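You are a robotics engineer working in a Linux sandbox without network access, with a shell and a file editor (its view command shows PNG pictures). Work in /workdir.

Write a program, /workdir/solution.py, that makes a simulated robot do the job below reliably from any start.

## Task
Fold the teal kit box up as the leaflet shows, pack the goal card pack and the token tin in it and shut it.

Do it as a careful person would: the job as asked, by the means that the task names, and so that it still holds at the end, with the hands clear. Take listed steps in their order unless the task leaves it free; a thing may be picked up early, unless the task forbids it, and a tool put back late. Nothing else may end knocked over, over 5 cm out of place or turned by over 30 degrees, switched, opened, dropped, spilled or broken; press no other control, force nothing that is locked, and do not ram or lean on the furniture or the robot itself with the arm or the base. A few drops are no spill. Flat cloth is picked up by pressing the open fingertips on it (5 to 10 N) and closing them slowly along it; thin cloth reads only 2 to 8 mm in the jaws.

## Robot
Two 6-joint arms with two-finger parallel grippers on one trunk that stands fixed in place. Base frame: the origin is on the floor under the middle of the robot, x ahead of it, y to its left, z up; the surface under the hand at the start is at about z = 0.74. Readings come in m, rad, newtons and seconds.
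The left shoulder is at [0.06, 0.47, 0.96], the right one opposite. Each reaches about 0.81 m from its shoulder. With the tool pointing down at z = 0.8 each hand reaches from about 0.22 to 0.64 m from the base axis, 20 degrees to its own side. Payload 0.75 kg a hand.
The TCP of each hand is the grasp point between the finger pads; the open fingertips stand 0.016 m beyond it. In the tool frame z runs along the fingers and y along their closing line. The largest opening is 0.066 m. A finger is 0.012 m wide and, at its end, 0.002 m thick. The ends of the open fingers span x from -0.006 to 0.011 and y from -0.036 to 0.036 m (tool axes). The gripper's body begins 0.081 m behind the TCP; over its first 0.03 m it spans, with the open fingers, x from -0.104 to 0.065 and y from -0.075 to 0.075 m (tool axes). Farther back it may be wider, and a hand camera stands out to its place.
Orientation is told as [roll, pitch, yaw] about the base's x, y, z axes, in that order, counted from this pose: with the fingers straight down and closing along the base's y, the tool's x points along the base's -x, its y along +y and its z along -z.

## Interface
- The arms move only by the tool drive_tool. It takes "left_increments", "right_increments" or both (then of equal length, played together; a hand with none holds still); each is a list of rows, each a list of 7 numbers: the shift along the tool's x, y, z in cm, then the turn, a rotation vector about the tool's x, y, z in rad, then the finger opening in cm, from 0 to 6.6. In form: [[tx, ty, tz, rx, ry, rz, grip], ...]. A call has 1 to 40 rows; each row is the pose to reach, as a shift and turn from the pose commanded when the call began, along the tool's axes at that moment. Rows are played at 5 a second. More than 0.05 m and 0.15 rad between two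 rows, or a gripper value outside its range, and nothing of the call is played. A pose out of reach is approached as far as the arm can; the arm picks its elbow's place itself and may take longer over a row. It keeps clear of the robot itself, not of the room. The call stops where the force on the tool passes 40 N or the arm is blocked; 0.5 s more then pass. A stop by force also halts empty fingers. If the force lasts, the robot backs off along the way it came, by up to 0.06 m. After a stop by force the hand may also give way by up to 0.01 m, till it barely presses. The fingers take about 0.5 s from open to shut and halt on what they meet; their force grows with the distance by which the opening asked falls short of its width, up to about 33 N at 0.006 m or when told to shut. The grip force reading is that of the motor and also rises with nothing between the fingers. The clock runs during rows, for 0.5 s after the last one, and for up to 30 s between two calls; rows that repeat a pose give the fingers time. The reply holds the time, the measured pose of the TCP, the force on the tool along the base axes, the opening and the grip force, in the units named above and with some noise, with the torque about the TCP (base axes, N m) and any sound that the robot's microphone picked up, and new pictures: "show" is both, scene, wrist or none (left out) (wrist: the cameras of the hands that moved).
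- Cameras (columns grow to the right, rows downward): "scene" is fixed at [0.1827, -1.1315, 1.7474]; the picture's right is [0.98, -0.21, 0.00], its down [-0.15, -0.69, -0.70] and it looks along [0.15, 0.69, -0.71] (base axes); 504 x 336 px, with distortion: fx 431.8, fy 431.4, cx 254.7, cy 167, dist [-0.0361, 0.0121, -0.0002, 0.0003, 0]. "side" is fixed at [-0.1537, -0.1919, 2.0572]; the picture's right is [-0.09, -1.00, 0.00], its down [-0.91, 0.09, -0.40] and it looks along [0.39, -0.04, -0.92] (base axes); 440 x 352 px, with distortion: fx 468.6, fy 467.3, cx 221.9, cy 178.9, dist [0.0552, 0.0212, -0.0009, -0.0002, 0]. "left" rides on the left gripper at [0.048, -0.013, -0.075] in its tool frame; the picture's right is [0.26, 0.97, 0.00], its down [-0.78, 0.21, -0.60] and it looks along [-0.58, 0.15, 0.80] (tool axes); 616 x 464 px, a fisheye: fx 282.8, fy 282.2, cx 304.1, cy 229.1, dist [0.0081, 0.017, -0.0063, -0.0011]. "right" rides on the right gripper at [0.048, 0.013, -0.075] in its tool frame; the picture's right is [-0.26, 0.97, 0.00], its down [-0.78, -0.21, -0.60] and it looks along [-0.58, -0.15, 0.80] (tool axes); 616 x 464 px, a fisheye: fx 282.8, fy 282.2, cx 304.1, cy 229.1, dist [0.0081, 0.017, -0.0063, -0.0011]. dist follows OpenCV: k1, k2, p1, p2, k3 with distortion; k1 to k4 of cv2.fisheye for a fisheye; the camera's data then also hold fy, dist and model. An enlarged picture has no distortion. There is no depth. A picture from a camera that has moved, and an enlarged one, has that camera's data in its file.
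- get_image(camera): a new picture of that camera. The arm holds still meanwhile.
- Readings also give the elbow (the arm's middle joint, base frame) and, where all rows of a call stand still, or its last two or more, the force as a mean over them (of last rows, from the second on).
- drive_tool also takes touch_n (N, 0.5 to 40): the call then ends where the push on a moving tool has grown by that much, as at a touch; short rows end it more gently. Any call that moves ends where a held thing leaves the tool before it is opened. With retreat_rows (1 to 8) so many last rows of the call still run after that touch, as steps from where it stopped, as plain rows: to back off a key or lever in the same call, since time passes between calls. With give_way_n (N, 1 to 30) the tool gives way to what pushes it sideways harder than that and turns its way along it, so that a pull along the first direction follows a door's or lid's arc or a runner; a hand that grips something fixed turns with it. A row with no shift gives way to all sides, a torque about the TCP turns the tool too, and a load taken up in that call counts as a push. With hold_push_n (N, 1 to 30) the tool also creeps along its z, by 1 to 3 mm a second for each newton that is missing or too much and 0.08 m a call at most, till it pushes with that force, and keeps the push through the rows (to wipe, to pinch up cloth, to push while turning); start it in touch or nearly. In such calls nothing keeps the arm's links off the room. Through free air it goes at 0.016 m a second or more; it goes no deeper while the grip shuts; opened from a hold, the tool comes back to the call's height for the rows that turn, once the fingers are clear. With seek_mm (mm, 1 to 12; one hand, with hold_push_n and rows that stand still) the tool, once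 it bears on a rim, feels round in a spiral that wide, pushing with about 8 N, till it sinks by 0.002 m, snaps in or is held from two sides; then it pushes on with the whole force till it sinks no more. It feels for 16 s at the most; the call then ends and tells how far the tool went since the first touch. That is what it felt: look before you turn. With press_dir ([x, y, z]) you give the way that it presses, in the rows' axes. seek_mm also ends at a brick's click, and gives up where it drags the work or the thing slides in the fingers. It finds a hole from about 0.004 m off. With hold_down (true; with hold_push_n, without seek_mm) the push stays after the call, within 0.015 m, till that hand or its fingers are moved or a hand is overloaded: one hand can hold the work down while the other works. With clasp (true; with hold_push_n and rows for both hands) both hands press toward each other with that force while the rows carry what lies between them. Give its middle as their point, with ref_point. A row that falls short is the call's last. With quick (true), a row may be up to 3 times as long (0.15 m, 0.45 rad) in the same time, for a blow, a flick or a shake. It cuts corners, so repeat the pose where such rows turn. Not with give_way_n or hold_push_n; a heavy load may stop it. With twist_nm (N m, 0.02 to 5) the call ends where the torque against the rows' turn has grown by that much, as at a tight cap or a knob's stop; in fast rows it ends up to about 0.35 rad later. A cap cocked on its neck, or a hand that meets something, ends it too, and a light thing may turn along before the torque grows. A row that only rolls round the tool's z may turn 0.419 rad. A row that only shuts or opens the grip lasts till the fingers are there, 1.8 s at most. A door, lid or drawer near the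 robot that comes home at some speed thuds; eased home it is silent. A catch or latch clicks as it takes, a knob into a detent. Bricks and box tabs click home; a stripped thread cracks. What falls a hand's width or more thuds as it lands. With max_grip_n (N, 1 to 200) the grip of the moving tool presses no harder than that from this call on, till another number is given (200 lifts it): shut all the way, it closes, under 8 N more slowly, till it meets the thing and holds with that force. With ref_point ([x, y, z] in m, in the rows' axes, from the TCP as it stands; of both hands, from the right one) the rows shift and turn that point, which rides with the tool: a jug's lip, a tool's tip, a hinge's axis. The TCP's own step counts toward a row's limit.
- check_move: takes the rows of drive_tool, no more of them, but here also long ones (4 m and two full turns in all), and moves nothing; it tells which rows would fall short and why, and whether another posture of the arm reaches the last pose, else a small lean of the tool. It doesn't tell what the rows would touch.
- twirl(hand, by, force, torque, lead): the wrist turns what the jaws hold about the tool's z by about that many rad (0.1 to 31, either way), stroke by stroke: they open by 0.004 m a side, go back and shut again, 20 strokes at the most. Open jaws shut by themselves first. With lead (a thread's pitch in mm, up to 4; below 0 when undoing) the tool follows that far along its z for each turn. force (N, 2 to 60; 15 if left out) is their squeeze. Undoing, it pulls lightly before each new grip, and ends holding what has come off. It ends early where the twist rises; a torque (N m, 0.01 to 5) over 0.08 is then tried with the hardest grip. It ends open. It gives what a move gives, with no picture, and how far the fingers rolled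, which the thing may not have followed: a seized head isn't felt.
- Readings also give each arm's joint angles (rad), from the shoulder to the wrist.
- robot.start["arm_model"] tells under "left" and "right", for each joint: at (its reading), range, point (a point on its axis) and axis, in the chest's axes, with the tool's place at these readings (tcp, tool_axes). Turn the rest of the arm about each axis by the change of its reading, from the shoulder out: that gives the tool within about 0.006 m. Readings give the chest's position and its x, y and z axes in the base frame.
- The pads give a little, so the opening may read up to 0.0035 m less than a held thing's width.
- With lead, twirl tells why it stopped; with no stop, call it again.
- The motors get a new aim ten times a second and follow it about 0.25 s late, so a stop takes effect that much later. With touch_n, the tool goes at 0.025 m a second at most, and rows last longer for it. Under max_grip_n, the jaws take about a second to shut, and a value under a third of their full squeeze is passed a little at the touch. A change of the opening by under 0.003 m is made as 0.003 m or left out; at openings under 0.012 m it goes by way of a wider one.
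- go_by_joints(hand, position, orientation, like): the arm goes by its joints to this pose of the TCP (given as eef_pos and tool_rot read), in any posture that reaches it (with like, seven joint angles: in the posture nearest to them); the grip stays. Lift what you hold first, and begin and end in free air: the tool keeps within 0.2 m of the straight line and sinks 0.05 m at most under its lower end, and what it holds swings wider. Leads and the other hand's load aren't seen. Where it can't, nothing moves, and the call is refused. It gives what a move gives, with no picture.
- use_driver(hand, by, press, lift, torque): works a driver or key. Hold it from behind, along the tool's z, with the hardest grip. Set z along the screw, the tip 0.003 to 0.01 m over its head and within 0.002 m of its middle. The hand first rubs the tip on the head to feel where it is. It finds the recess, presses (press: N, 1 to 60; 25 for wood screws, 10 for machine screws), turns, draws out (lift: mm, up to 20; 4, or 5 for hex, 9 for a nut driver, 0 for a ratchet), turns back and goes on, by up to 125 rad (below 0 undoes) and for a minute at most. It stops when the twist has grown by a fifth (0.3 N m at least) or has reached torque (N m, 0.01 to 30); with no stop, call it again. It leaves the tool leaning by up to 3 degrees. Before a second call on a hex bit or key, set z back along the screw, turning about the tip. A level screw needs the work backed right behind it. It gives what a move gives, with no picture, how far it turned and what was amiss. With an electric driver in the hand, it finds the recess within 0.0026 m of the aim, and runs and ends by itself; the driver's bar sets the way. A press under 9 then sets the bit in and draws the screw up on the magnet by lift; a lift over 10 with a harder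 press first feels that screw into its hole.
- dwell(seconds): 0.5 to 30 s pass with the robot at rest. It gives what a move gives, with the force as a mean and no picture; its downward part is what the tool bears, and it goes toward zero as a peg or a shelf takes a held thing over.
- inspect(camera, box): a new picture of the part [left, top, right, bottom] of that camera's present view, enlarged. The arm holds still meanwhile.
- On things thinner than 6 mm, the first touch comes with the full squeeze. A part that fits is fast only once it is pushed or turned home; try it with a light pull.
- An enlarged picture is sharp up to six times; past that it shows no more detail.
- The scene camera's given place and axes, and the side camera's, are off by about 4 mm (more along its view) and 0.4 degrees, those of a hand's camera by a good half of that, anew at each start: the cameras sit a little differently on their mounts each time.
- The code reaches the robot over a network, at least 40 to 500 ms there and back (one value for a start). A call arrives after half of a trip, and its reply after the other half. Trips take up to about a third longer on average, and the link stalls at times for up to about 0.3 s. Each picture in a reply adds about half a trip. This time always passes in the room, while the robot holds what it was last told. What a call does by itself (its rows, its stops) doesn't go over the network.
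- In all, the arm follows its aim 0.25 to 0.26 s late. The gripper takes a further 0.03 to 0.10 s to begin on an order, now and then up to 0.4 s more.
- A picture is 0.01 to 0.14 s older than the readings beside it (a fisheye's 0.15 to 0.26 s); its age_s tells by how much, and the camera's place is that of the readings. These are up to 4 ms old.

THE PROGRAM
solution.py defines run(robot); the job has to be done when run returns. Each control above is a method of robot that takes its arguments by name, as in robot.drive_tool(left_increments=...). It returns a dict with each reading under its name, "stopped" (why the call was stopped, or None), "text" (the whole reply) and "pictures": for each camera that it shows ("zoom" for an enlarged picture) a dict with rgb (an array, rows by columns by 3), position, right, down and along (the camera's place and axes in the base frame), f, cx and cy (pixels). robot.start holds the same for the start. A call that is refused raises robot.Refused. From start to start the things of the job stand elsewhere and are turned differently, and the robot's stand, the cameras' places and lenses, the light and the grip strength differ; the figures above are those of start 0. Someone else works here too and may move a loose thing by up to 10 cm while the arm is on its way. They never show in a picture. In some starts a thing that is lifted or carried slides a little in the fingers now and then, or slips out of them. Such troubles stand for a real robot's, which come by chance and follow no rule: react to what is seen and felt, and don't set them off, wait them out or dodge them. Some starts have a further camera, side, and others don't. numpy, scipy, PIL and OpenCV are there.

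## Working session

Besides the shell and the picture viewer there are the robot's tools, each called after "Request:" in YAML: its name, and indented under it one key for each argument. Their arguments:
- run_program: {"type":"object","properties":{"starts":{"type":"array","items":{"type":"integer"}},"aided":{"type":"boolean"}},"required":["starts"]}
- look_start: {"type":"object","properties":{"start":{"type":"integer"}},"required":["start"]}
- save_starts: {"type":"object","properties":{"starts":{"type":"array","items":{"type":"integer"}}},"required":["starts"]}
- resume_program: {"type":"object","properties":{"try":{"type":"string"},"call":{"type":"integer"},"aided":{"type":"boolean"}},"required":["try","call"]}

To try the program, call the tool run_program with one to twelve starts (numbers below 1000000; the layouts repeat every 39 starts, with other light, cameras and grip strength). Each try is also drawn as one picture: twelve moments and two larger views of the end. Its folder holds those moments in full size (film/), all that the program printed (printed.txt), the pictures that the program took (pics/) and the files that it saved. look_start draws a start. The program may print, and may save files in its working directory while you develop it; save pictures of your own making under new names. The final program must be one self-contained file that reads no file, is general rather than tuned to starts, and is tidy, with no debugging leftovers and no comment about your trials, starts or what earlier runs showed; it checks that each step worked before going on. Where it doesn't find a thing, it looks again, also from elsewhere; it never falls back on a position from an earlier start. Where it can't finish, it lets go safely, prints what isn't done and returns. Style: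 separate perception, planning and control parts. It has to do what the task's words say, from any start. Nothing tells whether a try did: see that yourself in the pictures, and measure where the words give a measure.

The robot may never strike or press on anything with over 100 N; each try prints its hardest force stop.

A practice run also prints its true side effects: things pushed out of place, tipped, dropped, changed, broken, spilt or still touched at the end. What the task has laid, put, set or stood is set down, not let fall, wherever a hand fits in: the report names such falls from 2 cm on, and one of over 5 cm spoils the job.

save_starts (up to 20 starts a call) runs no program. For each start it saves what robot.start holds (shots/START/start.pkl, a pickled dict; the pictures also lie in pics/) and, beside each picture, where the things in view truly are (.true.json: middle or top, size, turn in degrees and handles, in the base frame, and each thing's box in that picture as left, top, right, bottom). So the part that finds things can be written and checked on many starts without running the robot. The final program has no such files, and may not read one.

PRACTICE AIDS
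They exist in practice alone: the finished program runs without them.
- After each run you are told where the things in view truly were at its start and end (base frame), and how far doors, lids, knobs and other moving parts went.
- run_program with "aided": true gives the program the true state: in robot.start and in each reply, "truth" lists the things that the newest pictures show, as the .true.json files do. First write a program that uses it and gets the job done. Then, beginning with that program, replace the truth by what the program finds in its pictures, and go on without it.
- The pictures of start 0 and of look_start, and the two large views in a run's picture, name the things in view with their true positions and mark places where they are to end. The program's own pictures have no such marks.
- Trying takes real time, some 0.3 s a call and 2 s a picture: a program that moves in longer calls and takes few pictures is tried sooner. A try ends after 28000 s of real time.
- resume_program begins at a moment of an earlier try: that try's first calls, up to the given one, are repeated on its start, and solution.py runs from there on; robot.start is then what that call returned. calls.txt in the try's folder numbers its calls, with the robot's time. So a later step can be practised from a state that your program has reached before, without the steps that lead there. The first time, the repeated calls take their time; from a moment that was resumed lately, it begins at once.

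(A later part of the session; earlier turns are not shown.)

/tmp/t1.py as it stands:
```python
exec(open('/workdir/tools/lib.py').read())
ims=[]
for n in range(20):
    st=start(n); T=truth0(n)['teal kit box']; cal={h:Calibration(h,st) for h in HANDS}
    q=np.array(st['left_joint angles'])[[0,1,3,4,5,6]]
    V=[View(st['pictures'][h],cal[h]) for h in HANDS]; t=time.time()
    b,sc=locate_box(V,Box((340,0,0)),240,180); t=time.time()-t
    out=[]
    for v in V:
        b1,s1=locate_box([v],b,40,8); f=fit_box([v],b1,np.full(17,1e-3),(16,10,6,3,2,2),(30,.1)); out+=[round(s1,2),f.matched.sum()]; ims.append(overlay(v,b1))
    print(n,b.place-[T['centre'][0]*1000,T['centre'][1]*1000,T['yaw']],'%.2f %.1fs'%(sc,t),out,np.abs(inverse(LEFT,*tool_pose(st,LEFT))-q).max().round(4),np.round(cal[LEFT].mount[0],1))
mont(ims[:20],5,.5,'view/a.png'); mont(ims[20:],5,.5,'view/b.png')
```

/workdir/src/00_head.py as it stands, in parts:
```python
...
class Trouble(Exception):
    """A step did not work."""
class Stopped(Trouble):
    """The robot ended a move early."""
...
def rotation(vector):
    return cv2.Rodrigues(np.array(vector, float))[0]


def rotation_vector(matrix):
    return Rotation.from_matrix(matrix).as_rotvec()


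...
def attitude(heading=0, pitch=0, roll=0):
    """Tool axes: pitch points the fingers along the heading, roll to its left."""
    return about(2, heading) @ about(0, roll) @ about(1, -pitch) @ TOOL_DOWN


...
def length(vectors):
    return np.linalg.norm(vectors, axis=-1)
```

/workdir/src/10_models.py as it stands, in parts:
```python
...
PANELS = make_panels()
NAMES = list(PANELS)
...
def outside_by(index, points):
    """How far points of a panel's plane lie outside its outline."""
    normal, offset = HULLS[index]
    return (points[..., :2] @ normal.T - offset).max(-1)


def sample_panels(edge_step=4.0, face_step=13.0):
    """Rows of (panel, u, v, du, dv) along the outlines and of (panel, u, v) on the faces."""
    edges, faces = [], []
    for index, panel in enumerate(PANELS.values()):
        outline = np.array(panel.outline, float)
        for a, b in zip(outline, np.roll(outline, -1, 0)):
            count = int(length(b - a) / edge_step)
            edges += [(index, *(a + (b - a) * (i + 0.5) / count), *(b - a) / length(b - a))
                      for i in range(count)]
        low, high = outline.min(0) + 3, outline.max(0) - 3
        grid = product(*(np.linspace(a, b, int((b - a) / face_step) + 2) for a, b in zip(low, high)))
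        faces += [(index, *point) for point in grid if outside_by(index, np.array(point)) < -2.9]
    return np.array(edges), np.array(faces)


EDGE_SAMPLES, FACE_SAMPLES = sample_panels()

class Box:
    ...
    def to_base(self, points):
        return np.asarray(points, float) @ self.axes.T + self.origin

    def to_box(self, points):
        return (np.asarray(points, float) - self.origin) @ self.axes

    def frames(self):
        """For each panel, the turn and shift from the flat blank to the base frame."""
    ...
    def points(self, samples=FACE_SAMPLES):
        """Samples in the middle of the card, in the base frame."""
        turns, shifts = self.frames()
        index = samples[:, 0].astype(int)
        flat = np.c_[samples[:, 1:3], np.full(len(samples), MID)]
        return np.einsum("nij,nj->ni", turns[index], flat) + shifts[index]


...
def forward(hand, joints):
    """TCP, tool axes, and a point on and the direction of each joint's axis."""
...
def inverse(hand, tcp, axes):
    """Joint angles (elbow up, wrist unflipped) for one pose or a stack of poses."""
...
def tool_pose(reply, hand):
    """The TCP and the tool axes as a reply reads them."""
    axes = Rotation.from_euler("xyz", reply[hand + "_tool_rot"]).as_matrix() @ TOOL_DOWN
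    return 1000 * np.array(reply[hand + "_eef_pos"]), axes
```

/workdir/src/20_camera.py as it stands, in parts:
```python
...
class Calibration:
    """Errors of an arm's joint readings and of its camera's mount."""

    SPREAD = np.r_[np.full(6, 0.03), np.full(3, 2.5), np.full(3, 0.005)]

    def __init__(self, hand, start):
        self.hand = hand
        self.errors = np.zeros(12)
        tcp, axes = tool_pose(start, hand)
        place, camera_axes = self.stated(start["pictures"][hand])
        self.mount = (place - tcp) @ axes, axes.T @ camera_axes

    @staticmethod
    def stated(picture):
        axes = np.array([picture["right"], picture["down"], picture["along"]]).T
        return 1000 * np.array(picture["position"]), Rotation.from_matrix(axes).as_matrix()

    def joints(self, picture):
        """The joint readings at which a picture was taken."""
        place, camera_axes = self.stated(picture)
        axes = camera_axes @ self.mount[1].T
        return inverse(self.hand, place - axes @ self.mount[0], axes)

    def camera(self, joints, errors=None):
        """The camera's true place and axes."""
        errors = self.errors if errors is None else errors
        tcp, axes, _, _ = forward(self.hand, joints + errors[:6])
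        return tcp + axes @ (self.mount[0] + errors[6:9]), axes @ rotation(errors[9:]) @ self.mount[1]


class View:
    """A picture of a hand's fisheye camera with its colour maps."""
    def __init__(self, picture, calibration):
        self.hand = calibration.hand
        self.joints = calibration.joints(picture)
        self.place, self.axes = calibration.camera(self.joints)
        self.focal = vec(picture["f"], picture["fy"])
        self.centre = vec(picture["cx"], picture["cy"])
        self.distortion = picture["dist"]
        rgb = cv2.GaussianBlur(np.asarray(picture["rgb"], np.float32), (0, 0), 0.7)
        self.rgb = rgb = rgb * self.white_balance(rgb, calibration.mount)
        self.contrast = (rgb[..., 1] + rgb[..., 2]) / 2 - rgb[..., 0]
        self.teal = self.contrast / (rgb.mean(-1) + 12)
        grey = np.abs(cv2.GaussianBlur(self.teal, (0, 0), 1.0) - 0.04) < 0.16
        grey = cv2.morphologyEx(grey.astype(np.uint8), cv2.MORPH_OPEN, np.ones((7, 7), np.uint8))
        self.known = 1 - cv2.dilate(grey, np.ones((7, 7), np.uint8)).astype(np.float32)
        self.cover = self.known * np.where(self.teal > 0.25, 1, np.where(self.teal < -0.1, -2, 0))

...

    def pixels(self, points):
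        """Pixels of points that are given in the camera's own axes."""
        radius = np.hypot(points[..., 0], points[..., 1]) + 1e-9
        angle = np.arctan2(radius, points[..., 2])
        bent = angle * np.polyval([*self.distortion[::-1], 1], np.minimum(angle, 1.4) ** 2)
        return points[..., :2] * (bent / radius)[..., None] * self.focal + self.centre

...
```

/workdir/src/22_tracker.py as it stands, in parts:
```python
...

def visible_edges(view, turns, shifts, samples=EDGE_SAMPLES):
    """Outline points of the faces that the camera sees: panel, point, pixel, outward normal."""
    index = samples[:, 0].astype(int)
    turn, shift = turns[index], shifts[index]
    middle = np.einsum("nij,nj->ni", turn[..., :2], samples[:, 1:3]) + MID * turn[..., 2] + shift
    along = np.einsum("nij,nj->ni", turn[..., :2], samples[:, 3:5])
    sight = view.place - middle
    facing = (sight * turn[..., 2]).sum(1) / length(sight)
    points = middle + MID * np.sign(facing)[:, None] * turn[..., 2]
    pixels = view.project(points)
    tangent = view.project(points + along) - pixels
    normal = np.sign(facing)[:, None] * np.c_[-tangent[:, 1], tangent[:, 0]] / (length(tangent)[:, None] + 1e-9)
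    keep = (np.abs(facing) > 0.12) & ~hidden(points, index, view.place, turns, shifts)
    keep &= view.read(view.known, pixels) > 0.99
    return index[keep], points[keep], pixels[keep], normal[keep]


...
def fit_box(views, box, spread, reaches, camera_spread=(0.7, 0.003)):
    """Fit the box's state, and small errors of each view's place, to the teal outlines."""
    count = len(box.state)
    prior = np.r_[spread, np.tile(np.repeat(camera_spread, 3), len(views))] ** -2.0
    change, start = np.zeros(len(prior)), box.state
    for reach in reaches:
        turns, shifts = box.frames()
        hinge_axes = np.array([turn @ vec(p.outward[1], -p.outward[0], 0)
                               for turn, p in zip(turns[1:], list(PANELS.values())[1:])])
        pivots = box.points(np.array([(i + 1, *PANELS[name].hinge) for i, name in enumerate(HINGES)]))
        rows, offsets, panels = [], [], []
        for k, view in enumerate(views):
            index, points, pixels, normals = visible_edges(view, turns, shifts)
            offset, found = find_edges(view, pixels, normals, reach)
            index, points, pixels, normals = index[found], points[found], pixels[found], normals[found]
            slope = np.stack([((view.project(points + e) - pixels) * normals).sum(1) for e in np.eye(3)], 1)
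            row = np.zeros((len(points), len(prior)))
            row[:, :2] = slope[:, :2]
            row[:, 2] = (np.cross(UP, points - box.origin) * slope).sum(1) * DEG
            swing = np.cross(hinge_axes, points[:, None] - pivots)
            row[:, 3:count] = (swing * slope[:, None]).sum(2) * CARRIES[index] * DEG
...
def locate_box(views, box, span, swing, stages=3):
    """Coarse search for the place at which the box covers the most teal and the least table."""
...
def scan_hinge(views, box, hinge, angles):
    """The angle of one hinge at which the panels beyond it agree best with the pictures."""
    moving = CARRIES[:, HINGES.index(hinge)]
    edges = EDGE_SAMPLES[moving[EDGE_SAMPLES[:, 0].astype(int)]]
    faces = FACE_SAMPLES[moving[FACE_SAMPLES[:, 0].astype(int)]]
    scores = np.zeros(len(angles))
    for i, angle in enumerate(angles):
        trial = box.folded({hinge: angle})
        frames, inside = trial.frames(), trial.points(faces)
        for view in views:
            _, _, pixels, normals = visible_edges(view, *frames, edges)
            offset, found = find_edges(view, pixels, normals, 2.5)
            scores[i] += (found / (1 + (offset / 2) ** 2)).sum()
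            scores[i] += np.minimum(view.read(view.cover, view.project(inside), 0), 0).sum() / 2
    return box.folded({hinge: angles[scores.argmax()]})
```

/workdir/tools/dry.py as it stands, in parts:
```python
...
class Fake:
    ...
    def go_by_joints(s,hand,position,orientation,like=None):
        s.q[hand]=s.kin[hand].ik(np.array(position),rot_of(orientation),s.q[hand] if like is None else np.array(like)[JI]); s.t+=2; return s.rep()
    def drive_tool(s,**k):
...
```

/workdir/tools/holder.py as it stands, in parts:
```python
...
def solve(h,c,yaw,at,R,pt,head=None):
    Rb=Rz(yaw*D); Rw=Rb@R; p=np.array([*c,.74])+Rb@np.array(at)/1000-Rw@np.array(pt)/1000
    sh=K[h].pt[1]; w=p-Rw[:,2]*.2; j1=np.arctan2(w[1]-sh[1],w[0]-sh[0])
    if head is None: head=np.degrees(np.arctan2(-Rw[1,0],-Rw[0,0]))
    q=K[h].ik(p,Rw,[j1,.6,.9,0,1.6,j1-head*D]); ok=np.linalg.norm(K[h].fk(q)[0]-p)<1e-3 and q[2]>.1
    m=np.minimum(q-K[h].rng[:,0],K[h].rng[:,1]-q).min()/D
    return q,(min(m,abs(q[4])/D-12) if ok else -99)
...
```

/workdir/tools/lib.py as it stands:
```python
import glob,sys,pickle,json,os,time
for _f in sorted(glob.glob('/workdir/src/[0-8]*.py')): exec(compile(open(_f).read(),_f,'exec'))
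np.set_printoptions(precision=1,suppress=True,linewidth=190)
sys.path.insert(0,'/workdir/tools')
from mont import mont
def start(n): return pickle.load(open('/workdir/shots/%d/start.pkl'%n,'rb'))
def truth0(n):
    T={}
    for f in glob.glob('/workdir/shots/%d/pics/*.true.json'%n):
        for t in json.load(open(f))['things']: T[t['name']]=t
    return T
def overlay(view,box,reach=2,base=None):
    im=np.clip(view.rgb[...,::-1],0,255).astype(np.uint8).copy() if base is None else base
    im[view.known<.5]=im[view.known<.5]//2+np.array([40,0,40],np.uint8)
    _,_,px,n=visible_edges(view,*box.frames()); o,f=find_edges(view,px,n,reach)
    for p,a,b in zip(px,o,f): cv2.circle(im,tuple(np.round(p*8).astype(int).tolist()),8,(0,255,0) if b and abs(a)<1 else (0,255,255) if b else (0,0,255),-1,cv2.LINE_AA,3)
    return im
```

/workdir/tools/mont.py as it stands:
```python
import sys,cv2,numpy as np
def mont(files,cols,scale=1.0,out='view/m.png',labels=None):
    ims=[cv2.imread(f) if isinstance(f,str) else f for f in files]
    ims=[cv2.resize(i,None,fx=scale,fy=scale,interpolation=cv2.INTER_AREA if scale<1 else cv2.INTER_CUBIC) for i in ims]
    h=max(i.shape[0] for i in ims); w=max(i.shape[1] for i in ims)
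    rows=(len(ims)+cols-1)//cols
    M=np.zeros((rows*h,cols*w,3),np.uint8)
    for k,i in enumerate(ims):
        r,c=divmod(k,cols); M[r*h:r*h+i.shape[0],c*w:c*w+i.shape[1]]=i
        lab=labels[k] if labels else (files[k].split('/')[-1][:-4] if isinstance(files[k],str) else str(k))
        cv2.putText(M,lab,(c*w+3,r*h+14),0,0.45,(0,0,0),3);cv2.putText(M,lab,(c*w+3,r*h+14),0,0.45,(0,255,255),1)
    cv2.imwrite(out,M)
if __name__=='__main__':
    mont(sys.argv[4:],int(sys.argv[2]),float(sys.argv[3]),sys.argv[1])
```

View /workdir/view/a.png

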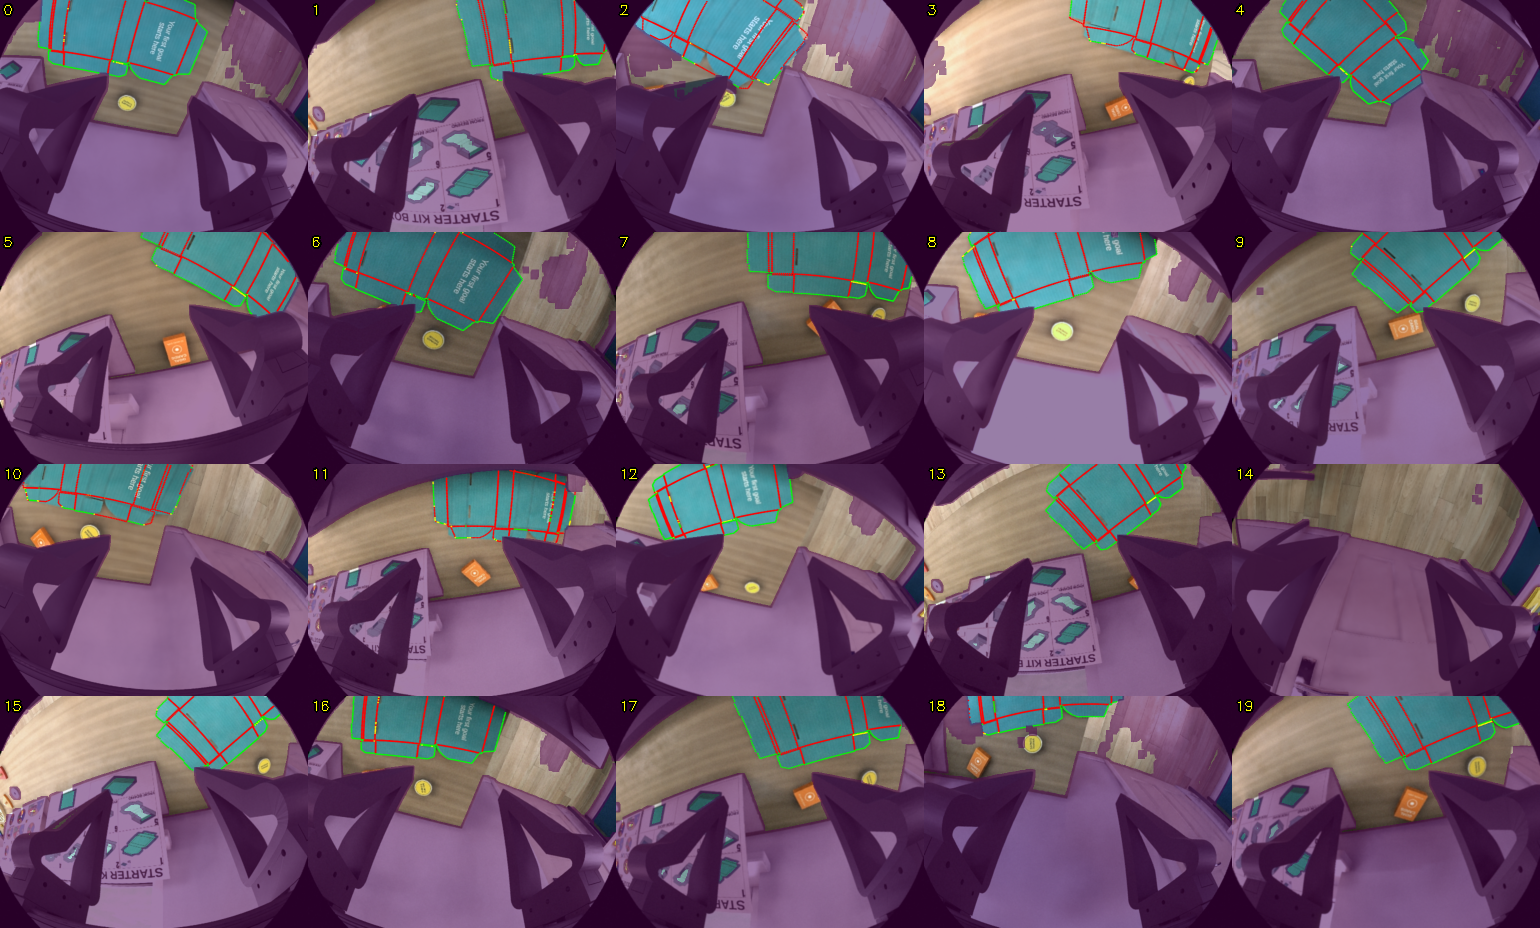

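```bash
cd /workdir/src
cat > 12_hand.py <<'E'
OPEN = 66.0


def frustum(first, second):
    """Corners of two rectangles (x0, x1, y0, y1, z) in tool axes."""
    return np.array([(x, y, z) for x0, x1, y0, y1, z in (first, second) for x in (x0, x1) for y in (y0, y1)], float)


FINGER = frustum((-3, 9, 0, 2, 16), (-26, 30, 6, 25, -48))
GRIPPER_BODY = np.vstack([
    frustum((-15, 21, -75, 75, -74), (-15, 21, -75, 75, -98)),
    frustum((43, 65, -24, 24, -70), (20, 65, -24, 24, -92)),
    frustum((-110, -95, -25, 25, -97), (-110, -40, -25, 25, -137)),
    frustum((-33, 33, -33, 33, -150), (-33, 33, -33, 33, -220))])


def fingers(opening):
    """Corner points of the two fingers in tool axes."""
    return [(FINGER + vec(0, opening / 2, 0)) * (1, s, 1) for s in (1, -1)]


E
python3 - <<'E'
s=open('20_camera.py').read()
a=s.index('        rgb = cv2.GaussianBlur(np.asarray'); b=s.index('    def pixels(self')
s=s[:a]+'''        self.rgb = rgb = cv2.GaussianBlur(np.asarray(picture["rgb"], np.float32), (0, 0), 0.7)
        self.contrast = (rgb[..., 1] + rgb[..., 2]) / 2 - rgb[..., 0]
        self.teal = self.contrast / (rgb.mean(-1) + 12)
        self.known = self.unobstructed(calibration)
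        self.cover = self.known * np.where(self.teal > 0.25, 1, -2)

    def unobstructed(self, calibration):
        """1 where neither the camera's own open fingers nor other dark robot parts are in the way."""
        light = self.rgb.max(-1)
        dark = (light < 0.55 * np.median(light[:len(light) // 2])) & (self.teal < 0.25)
        blocked = cv2.morphologyEx(dark.astype(np.uint8), cv2.MORPH_OPEN, np.ones((9, 9), np.uint8))
        place, axes = calibration.mount[0] + calibration.errors[6:9], calibration.mount[1]
        for finger in fingers(OPEN):
            ribs = np.linspace(finger[:4], finger[4:] + (finger[4:] - finger[:4]) * 0.3, 12).reshape(-1, 3)
            hull = cv2.convexHull(self.pixels((ribs - place) @ axes).astype(np.int32))
            cv2.fillConvexPoly(blocked, hull, 1)
            cv2.polylines(blocked, [hull], True, 1, 12)
        return 1 - cv2.dilate(blocked, np.ones((7, 7), np.uint8)).astype(np.float32)

'''+s[b:]
s=s.replace('''    @staticmethod
    def read(''','''    @staticmethod
    def read(''')
open('20_camera.py','w').write(s)
E
cat > 24_calib.py <<'E'
def calibrate(pictures, calibrations, blank):
    """Fit both arms' calibrations and the place of the flat blank to pictures of it.

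    Returns the blank and the misfit, which is about 1 where nothing moved meanwhile.
    """
    sightings = []
    for hand, picture in pictures:
        view = View(picture, calibrations[hand])
        seen, _ = locate_box([view], blank, 60, 14)
        fit = fit_box([view], seen, np.full(len(seen.state), 1e-3), (16, 10, 6, 4, 2, 2), (30, 0.1))
        if fit.matched.sum() < 70:
            continue
        lever = -np.cross(np.eye(3), -110 * view.axes[:, 2]).T
        wobble = np.block([[0.6 * np.eye(3), 0.0025 * lever], [np.zeros((3, 3)), 0.0025 * np.eye(3)]])
        noise = 4 * np.linalg.inv(fit.information + 1e-6 * np.eye(6)) + wobble @ wobble.T
        sightings.append((hand, view.joints, seen.to_box(view.place), seen.axes.T @ view.axes,
                          np.linalg.inv(np.linalg.cholesky(noise))))
    if min(sum(s[0] == hand for s in sightings) for hand in HANDS) < 4:
        return blank, np.inf

    def misfits(values):
        box, errors, rows = Box(values[:3]), dict(zip(HANDS, values[3:].reshape(2, 12))), []
        for hand, joints, place, axes, weight in sightings:
            model_place, model_axes = calibrations[hand].camera(joints, errors[hand])
            rows.append(weight @ np.r_[box.to_base(place) - model_place,
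                                       rotation_vector(box.axes @ axes @ model_axes.T)])
        return np.r_[np.ravel(rows), values[3:] / np.tile(Calibration.SPREAD, 2)]

    scale = np.r_[5, 5, 1, np.tile(Calibration.SPREAD, 2)]
    values = least_squares(misfits, np.r_[blank.place, np.zeros(24)], x_scale=scale).x
    values = least_squares(misfits, values, x_scale=scale, loss="cauchy", f_scale=2.5).x
    for hand, errors in zip(HANDS, values[3:].reshape(2, 12)):
        calibrations[hand].errors = errors
    return Box(values[:3]), np.sqrt(np.mean(np.minimum(misfits(values)[:-24] ** 2, 36)))


E
cat > 50_control.py <<'E'
# ======================================================================================
# Control
# ======================================================================================

STIFFNESS = 1300 * np.array([43, 265, 227, 10.4, 37, 10.4])    # N mm per rad
SAG = np.array([0, 0.04, 0.032, 0.12, 0.15, 0]) / 1000         # rad per mm of the hand's lever
FRICTION = np.array([0.0017, 0.002, 0.0075, 0.003, 0.003, 0.003])


def point_jacobian(hand, joints, point):
    """How a point of the tool moves with each joint."""
    tcp, axes, pivots, directions = forward(hand, joints)
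    return np.cross(directions, tcp + axes @ point - pivots).T


class Arm:
    """Turns true poses into commands that allow for the soft, rubbing joints."""

    def __init__(self, calibration):
        self.hand, self.calibration = calibration.hand, calibration
        self.command = self.joints = self.anchor = self.sliding = None

    def restart(self, tcp, axes):
        self.command = tcp, axes
        self.joints = self.anchor = inverse(self.hand, tcp, axes)
        self.sliding = np.zeros(6)

    def pose_at(self, joints):
        return forward(self.hand, joints + self.calibration.errors[:6])[:2]

    def joints_at(self, pose):
        joints = inverse(self.hand, pose.tcp, pose.axes) - self.calibration.errors[:6]
        if (np.abs(joints - JOINT_RANGE.mean(1)) > np.ptp(JOINT_RANGE, axis=1) / 2 - 0.01).any() \
                or length(self.pose_at(joints)[0] - pose.tcp) > 1:
            raise Trouble(f"a pose is out of the {self.hand} arm's reach")
        return joints

    def rows(self, path):
        """The rows of drive_tool that lead through the poses."""
        (tcp, axes), rows = self.command, []
        for pose in path:
            self.joints = joints = self.joints_at(pose)
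            moved = np.abs(joints - self.anchor) > 0.002
            self.sliding = np.where(moved, np.sign(joints - self.anchor), self.sliding)
            self.anchor = np.where(moved, joints, self.anchor)
            lever = -point_jacobian(self.hand, joints, vec(0, 0, -120))[2]
            friction = FRICTION + vec(0, 2.8e-5 * abs(lever[1]), 0, 0, 0, 0)
            load = pose.force @ point_jacobian(self.hand, joints, pose.point) / STIFFNESS
            self.command = forward(self.hand, joints - SAG * lever + friction * self.sliding + load)[:2]
            rows.append([*((self.command[0] - tcp) @ axes / 10), *rotation_vector(axes.T @ self.command[1]),
                         min(max(pose.grip, 0), OPEN) / 10])
        return [[float(value) for value in row] for row in rows]


class Hands(Mover):
    """Plays moves on the robot."""

    def __init__(self, robot, calibrations):
        super().__init__()
        self.robot, self.reply, self.clicks = robot, robot.start, 0
        self.arms = {hand: Arm(calibrations[hand]) for hand in HANDS}

    def reset(self, hand, tcp, axes, grip=OPEN):
        """Go by joints to a pose in free air, so that the robot's command is known again."""
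        joints = inverse(hand, tcp, axes)
        self.reply = self.robot.go_by_joints(
            hand=hand, position=(tcp / 1000).tolist(), like=np.insert(joints, 2, 0).tolist(),
            orientation=Rotation.from_matrix(axes @ TOOL_DOWN).as_euler("xyz").tolist())
        self.arms[hand].restart(tcp, axes)
        self.pose[hand] = Pose(*self.arms[hand].pose_at(joints), grip, np.zeros(3), TIP)

    def recalibrated(self):
        for hand, arm in self.arms.items():
            tcp, axes = arm.pose_at(arm.joints)
            self.pose[hand] = self.pose[hand]._replace(tcp=tcp, axes=axes)

    def play(self, paths, **options):
        count = max(map(len, paths.values()))
        for hand, path in paths.items():
            path += path[-1:] * (count - len(path))
            for pose in path:
                self.arms[hand].joints_at(pose)
        for first in range(0, count, 40):
            rows = {hand + "_increments": self.arms[hand].rows(path[first:first + 40]) for hand, path in paths.items()}
            extra = options if first + 40 >= count else {k: v for k, v in options.items() if k != "show"}
            try:
                self.reply = self.robot.drive_tool(**rows, **extra)
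            except self.robot.Refused as refusal:
                raise Stopped(str(refusal)) from refusal
            self.pose.update({hand: path[first:first + 40][-1] for hand, path in paths.items()})
            self.clicks += str(self.reply.get("heard")).count("click")
            if self.reply["stopped"]:
                raise Stopped(self.reply["stopped"])

    def travel(self, rest=0, **ways):
        """Go through free air, evenly in the joints; options of drive_tool may come along."""
        options = {key: ways.pop(key) for key in list(ways) if key not in HANDS}
        goals = {hand: self.goal(self.pose[hand], way) for hand, way in ways.items()}
        ends = {hand: (self.arms[hand].joints, self.arms[hand].joints_at(goal)) for hand, goal in goals.items()}
        count = 1
        for hand, (first, last) in ends.items():
            poses = [self.arms[hand].pose_at(joints) for joints in np.linspace(first, last, 9)]
            for (a, axes_a), (b, axes_b) in zip(poses, poses[1:]):
                size = max(length(b - a) / 28, length(rotation_vector(axes_a.T @ axes_b)) / 0.115)
                count = max(count, int(8 * size) + 1)
        shares = np.r_[np.arange(1, count) / count, 1 - 0.3 / count, np.ones(1 + rest)]
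        self.play({hand: [Pose(*self.arms[hand].pose_at(first + (last - first) * share), *goals[hand][2:])
                          for share in shares] for hand, (first, last) in ends.items()}, **options)

    def width(self, hand):
        return 1000 * self.reply[hand + "_width"]

    def tip(self, hand):
        """Where the hand's working point has got to, in the box frame."""
        tcp, axes = self.arms[hand].pose_at(inverse(hand, *tool_pose(self.reply, hand)))
        return self.box.to_box(tcp + axes @ self.pose[hand].point)

    def missing(self, hand):
        """The force that would bring the working point to its aim, in box axes."""
        jacobian = point_jacobian(hand, self.arms[hand].joints, self.pose[hand].point)
        compliance = jacobian / STIFFNESS @ jacobian.T + 0.3 * np.eye(3)
        return np.linalg.solve(compliance, self.box.axes @ (self.aim(hand) - self.tip(hand))) @ self.box.axes


E
cat > 30_mover.py <<'E'
# ======================================================================================
# Planning: waypoints
# ======================================================================================

TIP = vec(3, 0, 16)
FREE = (0, 0, 0)

Pose = namedtuple("Pose", "tcp axes grip force point")
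Pose.__doc__ = "A hand's pose in the base frame, its opening, and the force that a point of it exerts."

Way = namedtuple("Way", "at axes point grip force step turn rows", defaults=(None,) * 5 + (20, 0.11, 1))
Way.__doc__ = """A waypoint in the box frame: the tool's point goes to a place with given axes, opening and force.
What is left out stays as it is; step (mm) and turn (rad) limit one row."""


class Mover:
    """Turns waypoints into rows of poses."""

    def __init__(self):
        self.box = Box()
        self.pose = {hand: Pose(np.zeros(3), TOOL_DOWN, OPEN, np.zeros(3), TIP) for hand in HANDS}

    def goal(self, pose, way):
        point = pose.point if way.point is None else vec(*way.point)
        axes = pose.axes if way.axes is None else self.box.axes @ way.axes
        at = pose.tcp + pose.axes @ point if way.at is None else self.box.to_base(way.at)
        force = pose.force if way.force is None else self.box.axes @ vec(*way.force)
        return Pose(at - axes @ point, axes, pose.grip if way.grip is None else way.grip, force, point)

    def legs(self, hand, ways):
        """Start, goal and number of rows for each waypoint."""
        pose, legs = self.pose[hand], []
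        for way in ways:
            goal = self.goal(pose, way)
            shift = goal.tcp - pose.tcp + (goal.axes - pose.axes) @ goal.point
            size = max(way.rows, length(shift) / way.step, length((goal.force - pose.force) * (1, 1, 0.5)) / 3.5,
                       length(rotation_vector(pose.axes.T @ goal.axes)) / way.turn)
            legs.append((pose, goal, int(np.ceil(size - 1e-6))))
            pose = goal
        return legs

    @staticmethod
    def between(start, goal, share):
        axes = start.axes @ rotation(rotation_vector(start.axes.T @ goal.axes) * share)
        at = (1 - share) * (start.tcp + start.axes @ goal.point) + share * (goal.tcp + goal.axes @ goal.point)
        return goal._replace(tcp=at - axes @ goal.point, axes=axes, force=start.force + (goal.force - start.force) * share)

    def move(self, **ways):
        """Move one hand or both; lists of equal length keep in step. Options of drive_tool may come along."""
        options = {key: ways.pop(key) for key in list(ways) if key not in HANDS}
        legs = {hand: self.legs(hand, ways[hand]) for hand in ways}
        counts = {hand: [leg[2] for leg in legs[hand]] for hand in ways}
        if len(ways) == 2 and len(legs[LEFT]) == len(legs[RIGHT]):
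            counts = dict.fromkeys(HANDS, np.maximum(*counts.values()))
        self.play({hand: [self.between(start, goal, (i + 1) / count)
                          for (start, goal, _), count in zip(legs[hand], counts[hand]) for i in range(count)]
                   for hand in ways}, **options)

    def go(self, hand, *ways, **options):
        self.move(**{hand: ways}, **options)

    def aim(self, hand):
        """Where the hand's working point is meant to be, in the box frame."""
        pose = self.pose[hand]
        return self.box.to_box(pose.tcp + pose.axes @ pose.point)


E
cat > ../solution.py <<'E'
exec(open('/workdir/tools/lib.py').read())
def ready(hand,c,z=215):
    s=1 if hand==LEFT else -1; x=np.clip(c[0],290,400); y=c[1]+(150 if s>0 else -110)
    room=np.sqrt(545**2-(x-60)**2); y=s*max(s*y,470-room)
    return vec(x,y,z)
SURVEY={LEFT:[((-10,10,130),(0,0,-50)),((-20,0,110),(30,10,-25)),((20,10,150),(-25,-25,0)),((20,20,120),(-75,-10,0)),((0,20,140),(-90,45,0)),((0,20,170),(-125,15,0)),((-40,0,110),(-20,25,0))],
        RIGHT:[((-10,-10,130),(0,0,50)),((-20,0,110),(-30,10,25)),((20,-10,150),(25,-25,0)),((20,-20,120),(75,-10,0)),((0,-20,140),(90,45,0)),((0,-20,170),(125,15,0)),((-40,0,110),(20,25,0))]}
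def run(robot):
    sys.stdout=open('out.txt','w',buffering=1)
    cal={h:Calibration(h,robot.start) for h in HANDS}; H=Hands(robot,cal); c=(330,-20); log=[]
    for h in HANDS: H.reset(h,ready(h,c)+vec(0,0,TABLE+16),attitude())
    def shot(ways):
        H.travel(rest=2,show='wrist',**ways); P=[(h,H.reply['pictures'][h]) for h in HANDS]
        print(*[H.tip(h)-H.aim(h) for h in HANDS]); log.append(H.reply); return P
    P=shot({h:Way(ready(h,c),attitude(),TIP,OPEN) for h in HANDS})
    blank,sc=locate_box([View(p,cal[h]) for h,p in P],Box((340,0,0)),240,90); c=blank.place; print(c,sc)
    for k in range(7): P+=shot({h:Way(ready(h,c,0)+SURVEY[h][k][0],attitude(*SURVEY[h][k][1])) for h in HANDS})
    P+=shot({h:Way(ready(h,c),attitude()) for h in HANDS})
    pickle.dump((robot.start,P,blank.place),open('survey.pkl','wb'))
    t=time.time(); blank,m=calibrate(P,cal,blank); print(blank.place,m,time.time()-t)
    for h in HANDS: print(cal[h].errors[:6]/DEG,cal[h].errors[6:9],cal[h].errors[9:]/DEG)
E
cd ..; cat > /tmp/t2.py <<'E'
exec(open('/workdir/solution.py').read())
from scipy.spatial import cKDTree
sys.path.insert(0,'/workdir/dev'); import model
for c in((330,-20),(250,18),(330,-175),(280,120),(435,0),(390,-100)):
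  for k in range(7):
    X=[];Q=[]
    for h in HANDS:
        R=attitude(*SURVEY[h][k][1]); p=ready(h,c,TABLE)+SURVEY[h][k][0]-R@TIP; q=inverse(h,p,R); Q.append(np.round(q/DEG).astype(int)[1:]); X.append(np.vstack(list(model.hand(66).values()))@R.T+p)
    d=cKDTree(X[0]).query(X[1])[0].min(); A=np.vstack(X); pl=np.hypot(np.maximum(A[:,0]-170,0),np.maximum(A[:,2]-833,0)).min()
    bad=d<30 or pl<25 or any(q[0]>66 or q[1]<20 or q[3]<14 or q[3]>122 or abs(q[4])>168 for q in Q)
    if bad or c==(330,-20): print(c,k,*Q,round(d),round(pl),'BAD' if bad else '')
E
python3 /tmp/t2.py; sed -i 's/240,180/240,90/' /tmp/t1.py; python3 /tmp/t1.py | sed 's/np.[a-z0-9]*//g' | cut -c1-80
```

```text
(330, -20) 0 [ 12 129  82  41 -35] [ 12 129 -82  41  35] 235 115 
(330, -20) 1 [ 10 123 -23  24 109] [  10  123   23   24 -109] 172 82 
(330, -20) 2 [ 39  65   8 100  19] [ 39  65  -8 100 -19] 90 171 
(330, -20) 3 [ 28  86  -4  75 -23] [28 86  4 75 23] 21 145 BAD
(330, -20) 4 [   9  126   69   40 -111] [  9 126 -69  40 111] 292 126 
(330, -20) 5 [ 14  99  16  66 -89] [ 14  99 -16  66  89] 140 150 
(330, -20) 6 [ 11 120 -31  35  68] [ 11 120  31  35 -68] 134 73 
(250, 18) 3 [ 19 101  -4  69 -22] [30 84  3 76 17] 21 108 BAD
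(330, -175) 2 [ 68  11  14 123  34] [21 95 -2 88 -4] 111 171 BAD
(280, 120) 2 [ 17 102   4  86   8] [ 67  11 -15 122 -37] 90 134 BAD
(280, 120) 3 [  8 119  -6  62 -31] [49 49  2 92 12] 21 108 BAD
(435, 0) 2 [ 50  45   6 110  14] [ 63  19  -8 122 -19] 90 238 BAD
(435, 0) 3 [ 35  75  -5  79 -31] [41 64  5 84 28] 21 211 BAD
(390, -100) 2 [ 68  11  11 124  25] [ 38  66  -4 100  -9] 90 228 BAD
(390, -100) 3 [ 51  45  -4  93 -24] [26 90  6 72 35] 21 202 BAD
0 [-1.1 -7.3  0.8] 1.29 0.8s [(0.77), (221), (0.59), (142)] 0.0016 [ 47.1 -13.2 
1 [-3.4 -7.6  0.6] 0.98 0.8s [(0.51), (186), (0.51), (158)] 0.0013 [ 48.1 -12.6 
2 [-21.8 -29.    4.2] 1.13 0.8s [(0.71), (245), (0.5), (111)] 0.0017 [ 47.4 -13.
3 [-4.1 -0.1 -2.7] 1.07 0.8s [(0.6), (209), (0.51), (177)] 0.0012 [ 46.7 -12.8 -
4 [-15.8 -10.3  -0.6] 0.98 0.8s [(0.56), (146), (0.51), (183)] 0.0031 [ 48.1 -13
5 [  6.2 -24.5   5.1] 0.89 0.8s [(0.47), (180), (0.51), (197)] 0.0007 [ 48.1 -12
6 [-31.9  24.7  11.7] 1.00 0.8s [(0.63), (183), (0.57), (224)] 0.0031 [ 47.1 -12
7 [-11.   13.3  -0.8] 0.57 0.6s [(0.0), (0), (0.57), (164)] 0.0014 [ 47.4 -12.9 
8 [ 0.7 -1.4  0.4] 1.15 0.7s [(0.65), (222), (0.54), (179)] 0.0017 [ 47.  -12.7 
9 [-5.2  4.2 -0.5] 0.73 0.7s [(0.36), (172), (0.47), (160)] 0.0016 [ 47.1 -12.5 
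10 [-2.1  1.5 -1.7] 1.31 0.7s [(0.59), (176), (0.76), (220)] 0.0015 [ 47.3 -12.9
11 [-17.2  -2.    0.5] 1.15 0.8s [(0.65), (193), (0.66), (210)] 0.0017 [ 48.2 -1
12 [  2.9 -23.2   1.4] 0.56 0.7s [(0.59), (84), (0.04), (17)] 0.0017 [ 48.  -13.
13 [ -3.2 -16.3  -1.9] 1.15 0.7s [(0.81), (225), (0.44), (157)] 0.001 [ 47.4 -12
14 [-11.2  -4.2  -4.7] 0.86 0.7s [(0.27), (130), (0.66), (228)] 0.0019 [ 46.6 -1
15 [-17.   -1.1  -5. ] 0.99 0.8s [(0.43), (165), (0.62), (185)] 0.0016 [ 47.7 -1
16 [-5.8 17.1 -7.9] 0.42 0.6s [(0.01), (14), (0.42), (174)] 0.0029 [ 48.2 -12.9 
17 [-5.1  8.6  1.4] 0.97 0.7s [(0.64), (291), (0.64), (239)] 0.0018 [ 47.6 -13.2
18 [-1.5 12.1  0.2] 1.14 0.7s [(0.62), (194), (0.62), (181)] 0.002 [ 47.9 -12.9 
19 [ 4.  -9.5 -0.9] 0.94 0.7s [(0.32), (144), (0.69), (244)] 0.0012 [ 47.2 -12.2
```

View /workdir/view/b.png

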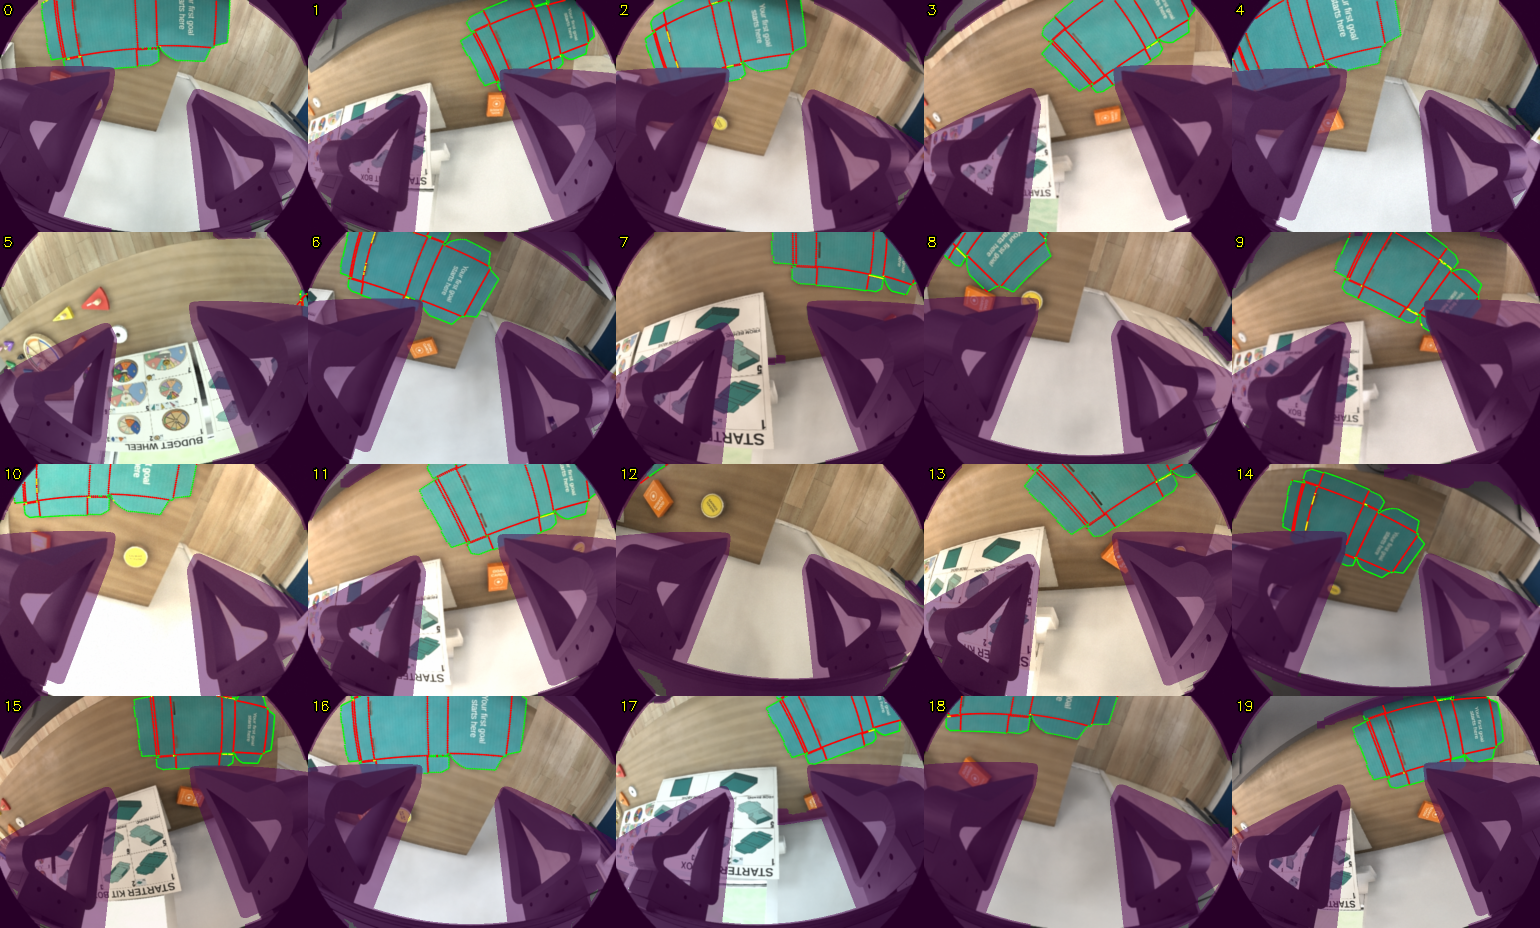

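```bash
cd /workdir; python3 - <<'E'
s=open('solution.py').read()
s=s.replace('((20,10,150),(-25,-25,0)),((20,20,120),(-75,-10,0))','((-10,20,140),(-15,-20,0)),((10,40,130),(-70,-5,0))').replace('((20,-10,150),(25,-25,0)),((20,-20,120),(75,-10,0))','((-10,-20,140),(15,-20,0)),((10,-40,130),(70,-5,0))')
open('solution.py','w').write(s)
s=open('src/10_models.py').read()
a=s.index('def sample_panels'); b=s.index('EDGE_SAMPLES, FACE')
s=s[:a]+'''def crease_at(index, point):
    """The hinge on which a point of a panel's outline lies, or -1 on a cut edge."""
    for other, name in enumerate(NAMES):
        joined = PANELS[name].parent == NAMES[index] or PANELS[NAMES[index]].parent == name
        if joined and outside_by(other, point) < 0.5:
            return max(index, other) - 1
    return -1


def sample_panels(edge_step=4.0, face_step=13.0):
    """Rows of (panel, u, v, du, dv, hinge) along the outlines and of (panel, u, v) on the faces."""
    edges, faces = [], []
    for index, panel in enumerate(PANELS.values()):
        outline = np.array(panel.outline, float)
        for a, b in zip(outline, np.roll(outline, -1, 0)):
            count = int(length(b - a) / edge_step)
            for i in range(count):
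                point = a + (b - a) * (i + 0.5) / count
                edges.append((index, *point, *(b - a) / length(b - a), crease_at(index, point)))
        low, high = outline.min(0) + 3, outline.max(0) - 3
        grid = product(*(np.linspace(a, b, int((b - a) / face_step) + 2) for a, b in zip(low, high)))
        faces += [(index, *point) for point in grid if outside_by(index, np.array(point)) < -2.9]
    return np.array(edges), np.array(faces)


'''+s[b:]
open('src/10_models.py','w').write(s)
s=open('src/22_tracker.py').read()
s=s.replace('''def visible_edges(view, turns, shifts, samples=EDGE_SAMPLES):
    """Outline points of the faces that the camera sees: panel, point, pixel, outward normal."""
''','''def visible_edges(view, box, samples=EDGE_SAMPLES):
    """Outline points of the faces that the camera sees: panel, point, pixel, outward normal."""
    turns, shifts = box.frames()
    samples = samples[np.r_[box.state[3:], 90][samples[:, 5].astype(int)] > 35]
''').replace('visible_edges(view, turns, shifts)','visible_edges(view, box)').replace('''        frames, inside = trial.frames(), trial.points(faces)
''','''        inside = trial.points(faces)
''').replace('visible_edges(view, *frames, edges)','visible_edges(view, trial, edges)').replace("        turns, shifts = box.frames()\n        hinge_axes","        turns, _ = box.frames()\n        hinge_axes")
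open('src/22_tracker.py','w').write(s)
s=open('tools/lib.py').read().replace('*box.frames()','box'); open('tools/lib.py','w').write(s)
E
python3 /tmp/t2.py | grep BAD
cat > tools/fake.py <<'E'
class Fake:
    class Refused(Exception): pass
    def __init__(s,n):
        s.start=st=start(n); s.t=st['t']; s.n=0; s.p={h:tool_pose(st,h) for h in HANDS}; s.w={h:66 for h in HANDS}
    def rep(s):
        s.n+=1; r=dict(t=s.t,stopped=None,text='',pictures=s.start['pictures'])
        for h,(p,R) in s.p.items(): r.update({h+'_eef_pos':(p/1000).tolist(),h+'_tool_rot':Rotation.from_matrix(R@TOOL_DOWN).as_euler('xyz').tolist(),h+'_width':s.w[h]/1000,h+'_finger_force':0,h+'_force':[0,0,0]})
        return r
    def go_by_joints(s,hand,position,orientation,like=None):
        s.p[hand]=np.array(position)*1000,Rotation.from_euler('xyz',orientation).as_matrix()@TOOL_DOWN; s.t+=2; return s.rep()
    def drive_tool(s,**k):
        for h in HANDS:
            rows=k.get(h+'_increments')
            if not rows: continue
            assert len(rows)<=40; p0,R0=s.p[h]
            for r in rows:
                p=p0+R0@np.array(r[:3])*10; R=R0@rotation(r[3:6]); pp,RR=s.p[h]; d=length(p-pp),length(rotation_vector(RR.T@R))
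                assert d[0]<=50 and d[1]<=.15,('step',h,d); s.p[h]=p,R; s.w[h]=r[6]*10
            T=len(rows)/5+.5
        s.t+=T; return s.rep()
    def dwell(s,seconds): s.t+=seconds; return s.rep()
    def get_image(s,camera): return s.rep()
E
mkdir -p /tmp/dry; cd /tmp/dry; python3 -c "
exec(open('/workdir/solution.py').read()); exec(open('/workdir/tools/fake.py').read()); f=Fake(0); o=sys.stdout; run(f); print(f.n,f.t,file=o)"; cat out.txt
```

```text
11 34.49999999999999
[ 3.1 -2.6  6.4] [3.1 2.6 6.4]
[ 324.9 -112.3   -2.2] 1.286831812255541
[ 1.2 -0.4  2.2] [2.  0.8 7.4]
[ 2.5 -7.4  7.8] [2.  3.5 8.4]
[ 1.9 -2.7  6.5] [3.1 2.7 4.4]
[ 2.  -3.2 17.5] [2.3 1.8 9.2]
[ 3.  -1.8 15.3] [2.1 0.8 7.7]
[ 2.2 -4.   6.9] [3.7 3.  5. ]
[ 1.3 -4.9 16.6] [1.3 3.4 7.5]
[ 1.9 -2.6  7.2] [3.2 2.9 5.7]
[ 326.  -105.9   -2.6] 0.034533477494105826 1.7123258113861084
[ 0.5 -0.2  0.  -1.1  0.4  0.2] [ 0.1 -0.1 -0.1] [-0. -0. -0.]
[ 0.6  0.6  0.1 -0.6  0.  -0.6] [-0.1  0.1  0.1] [-0.  0.  0.]
```

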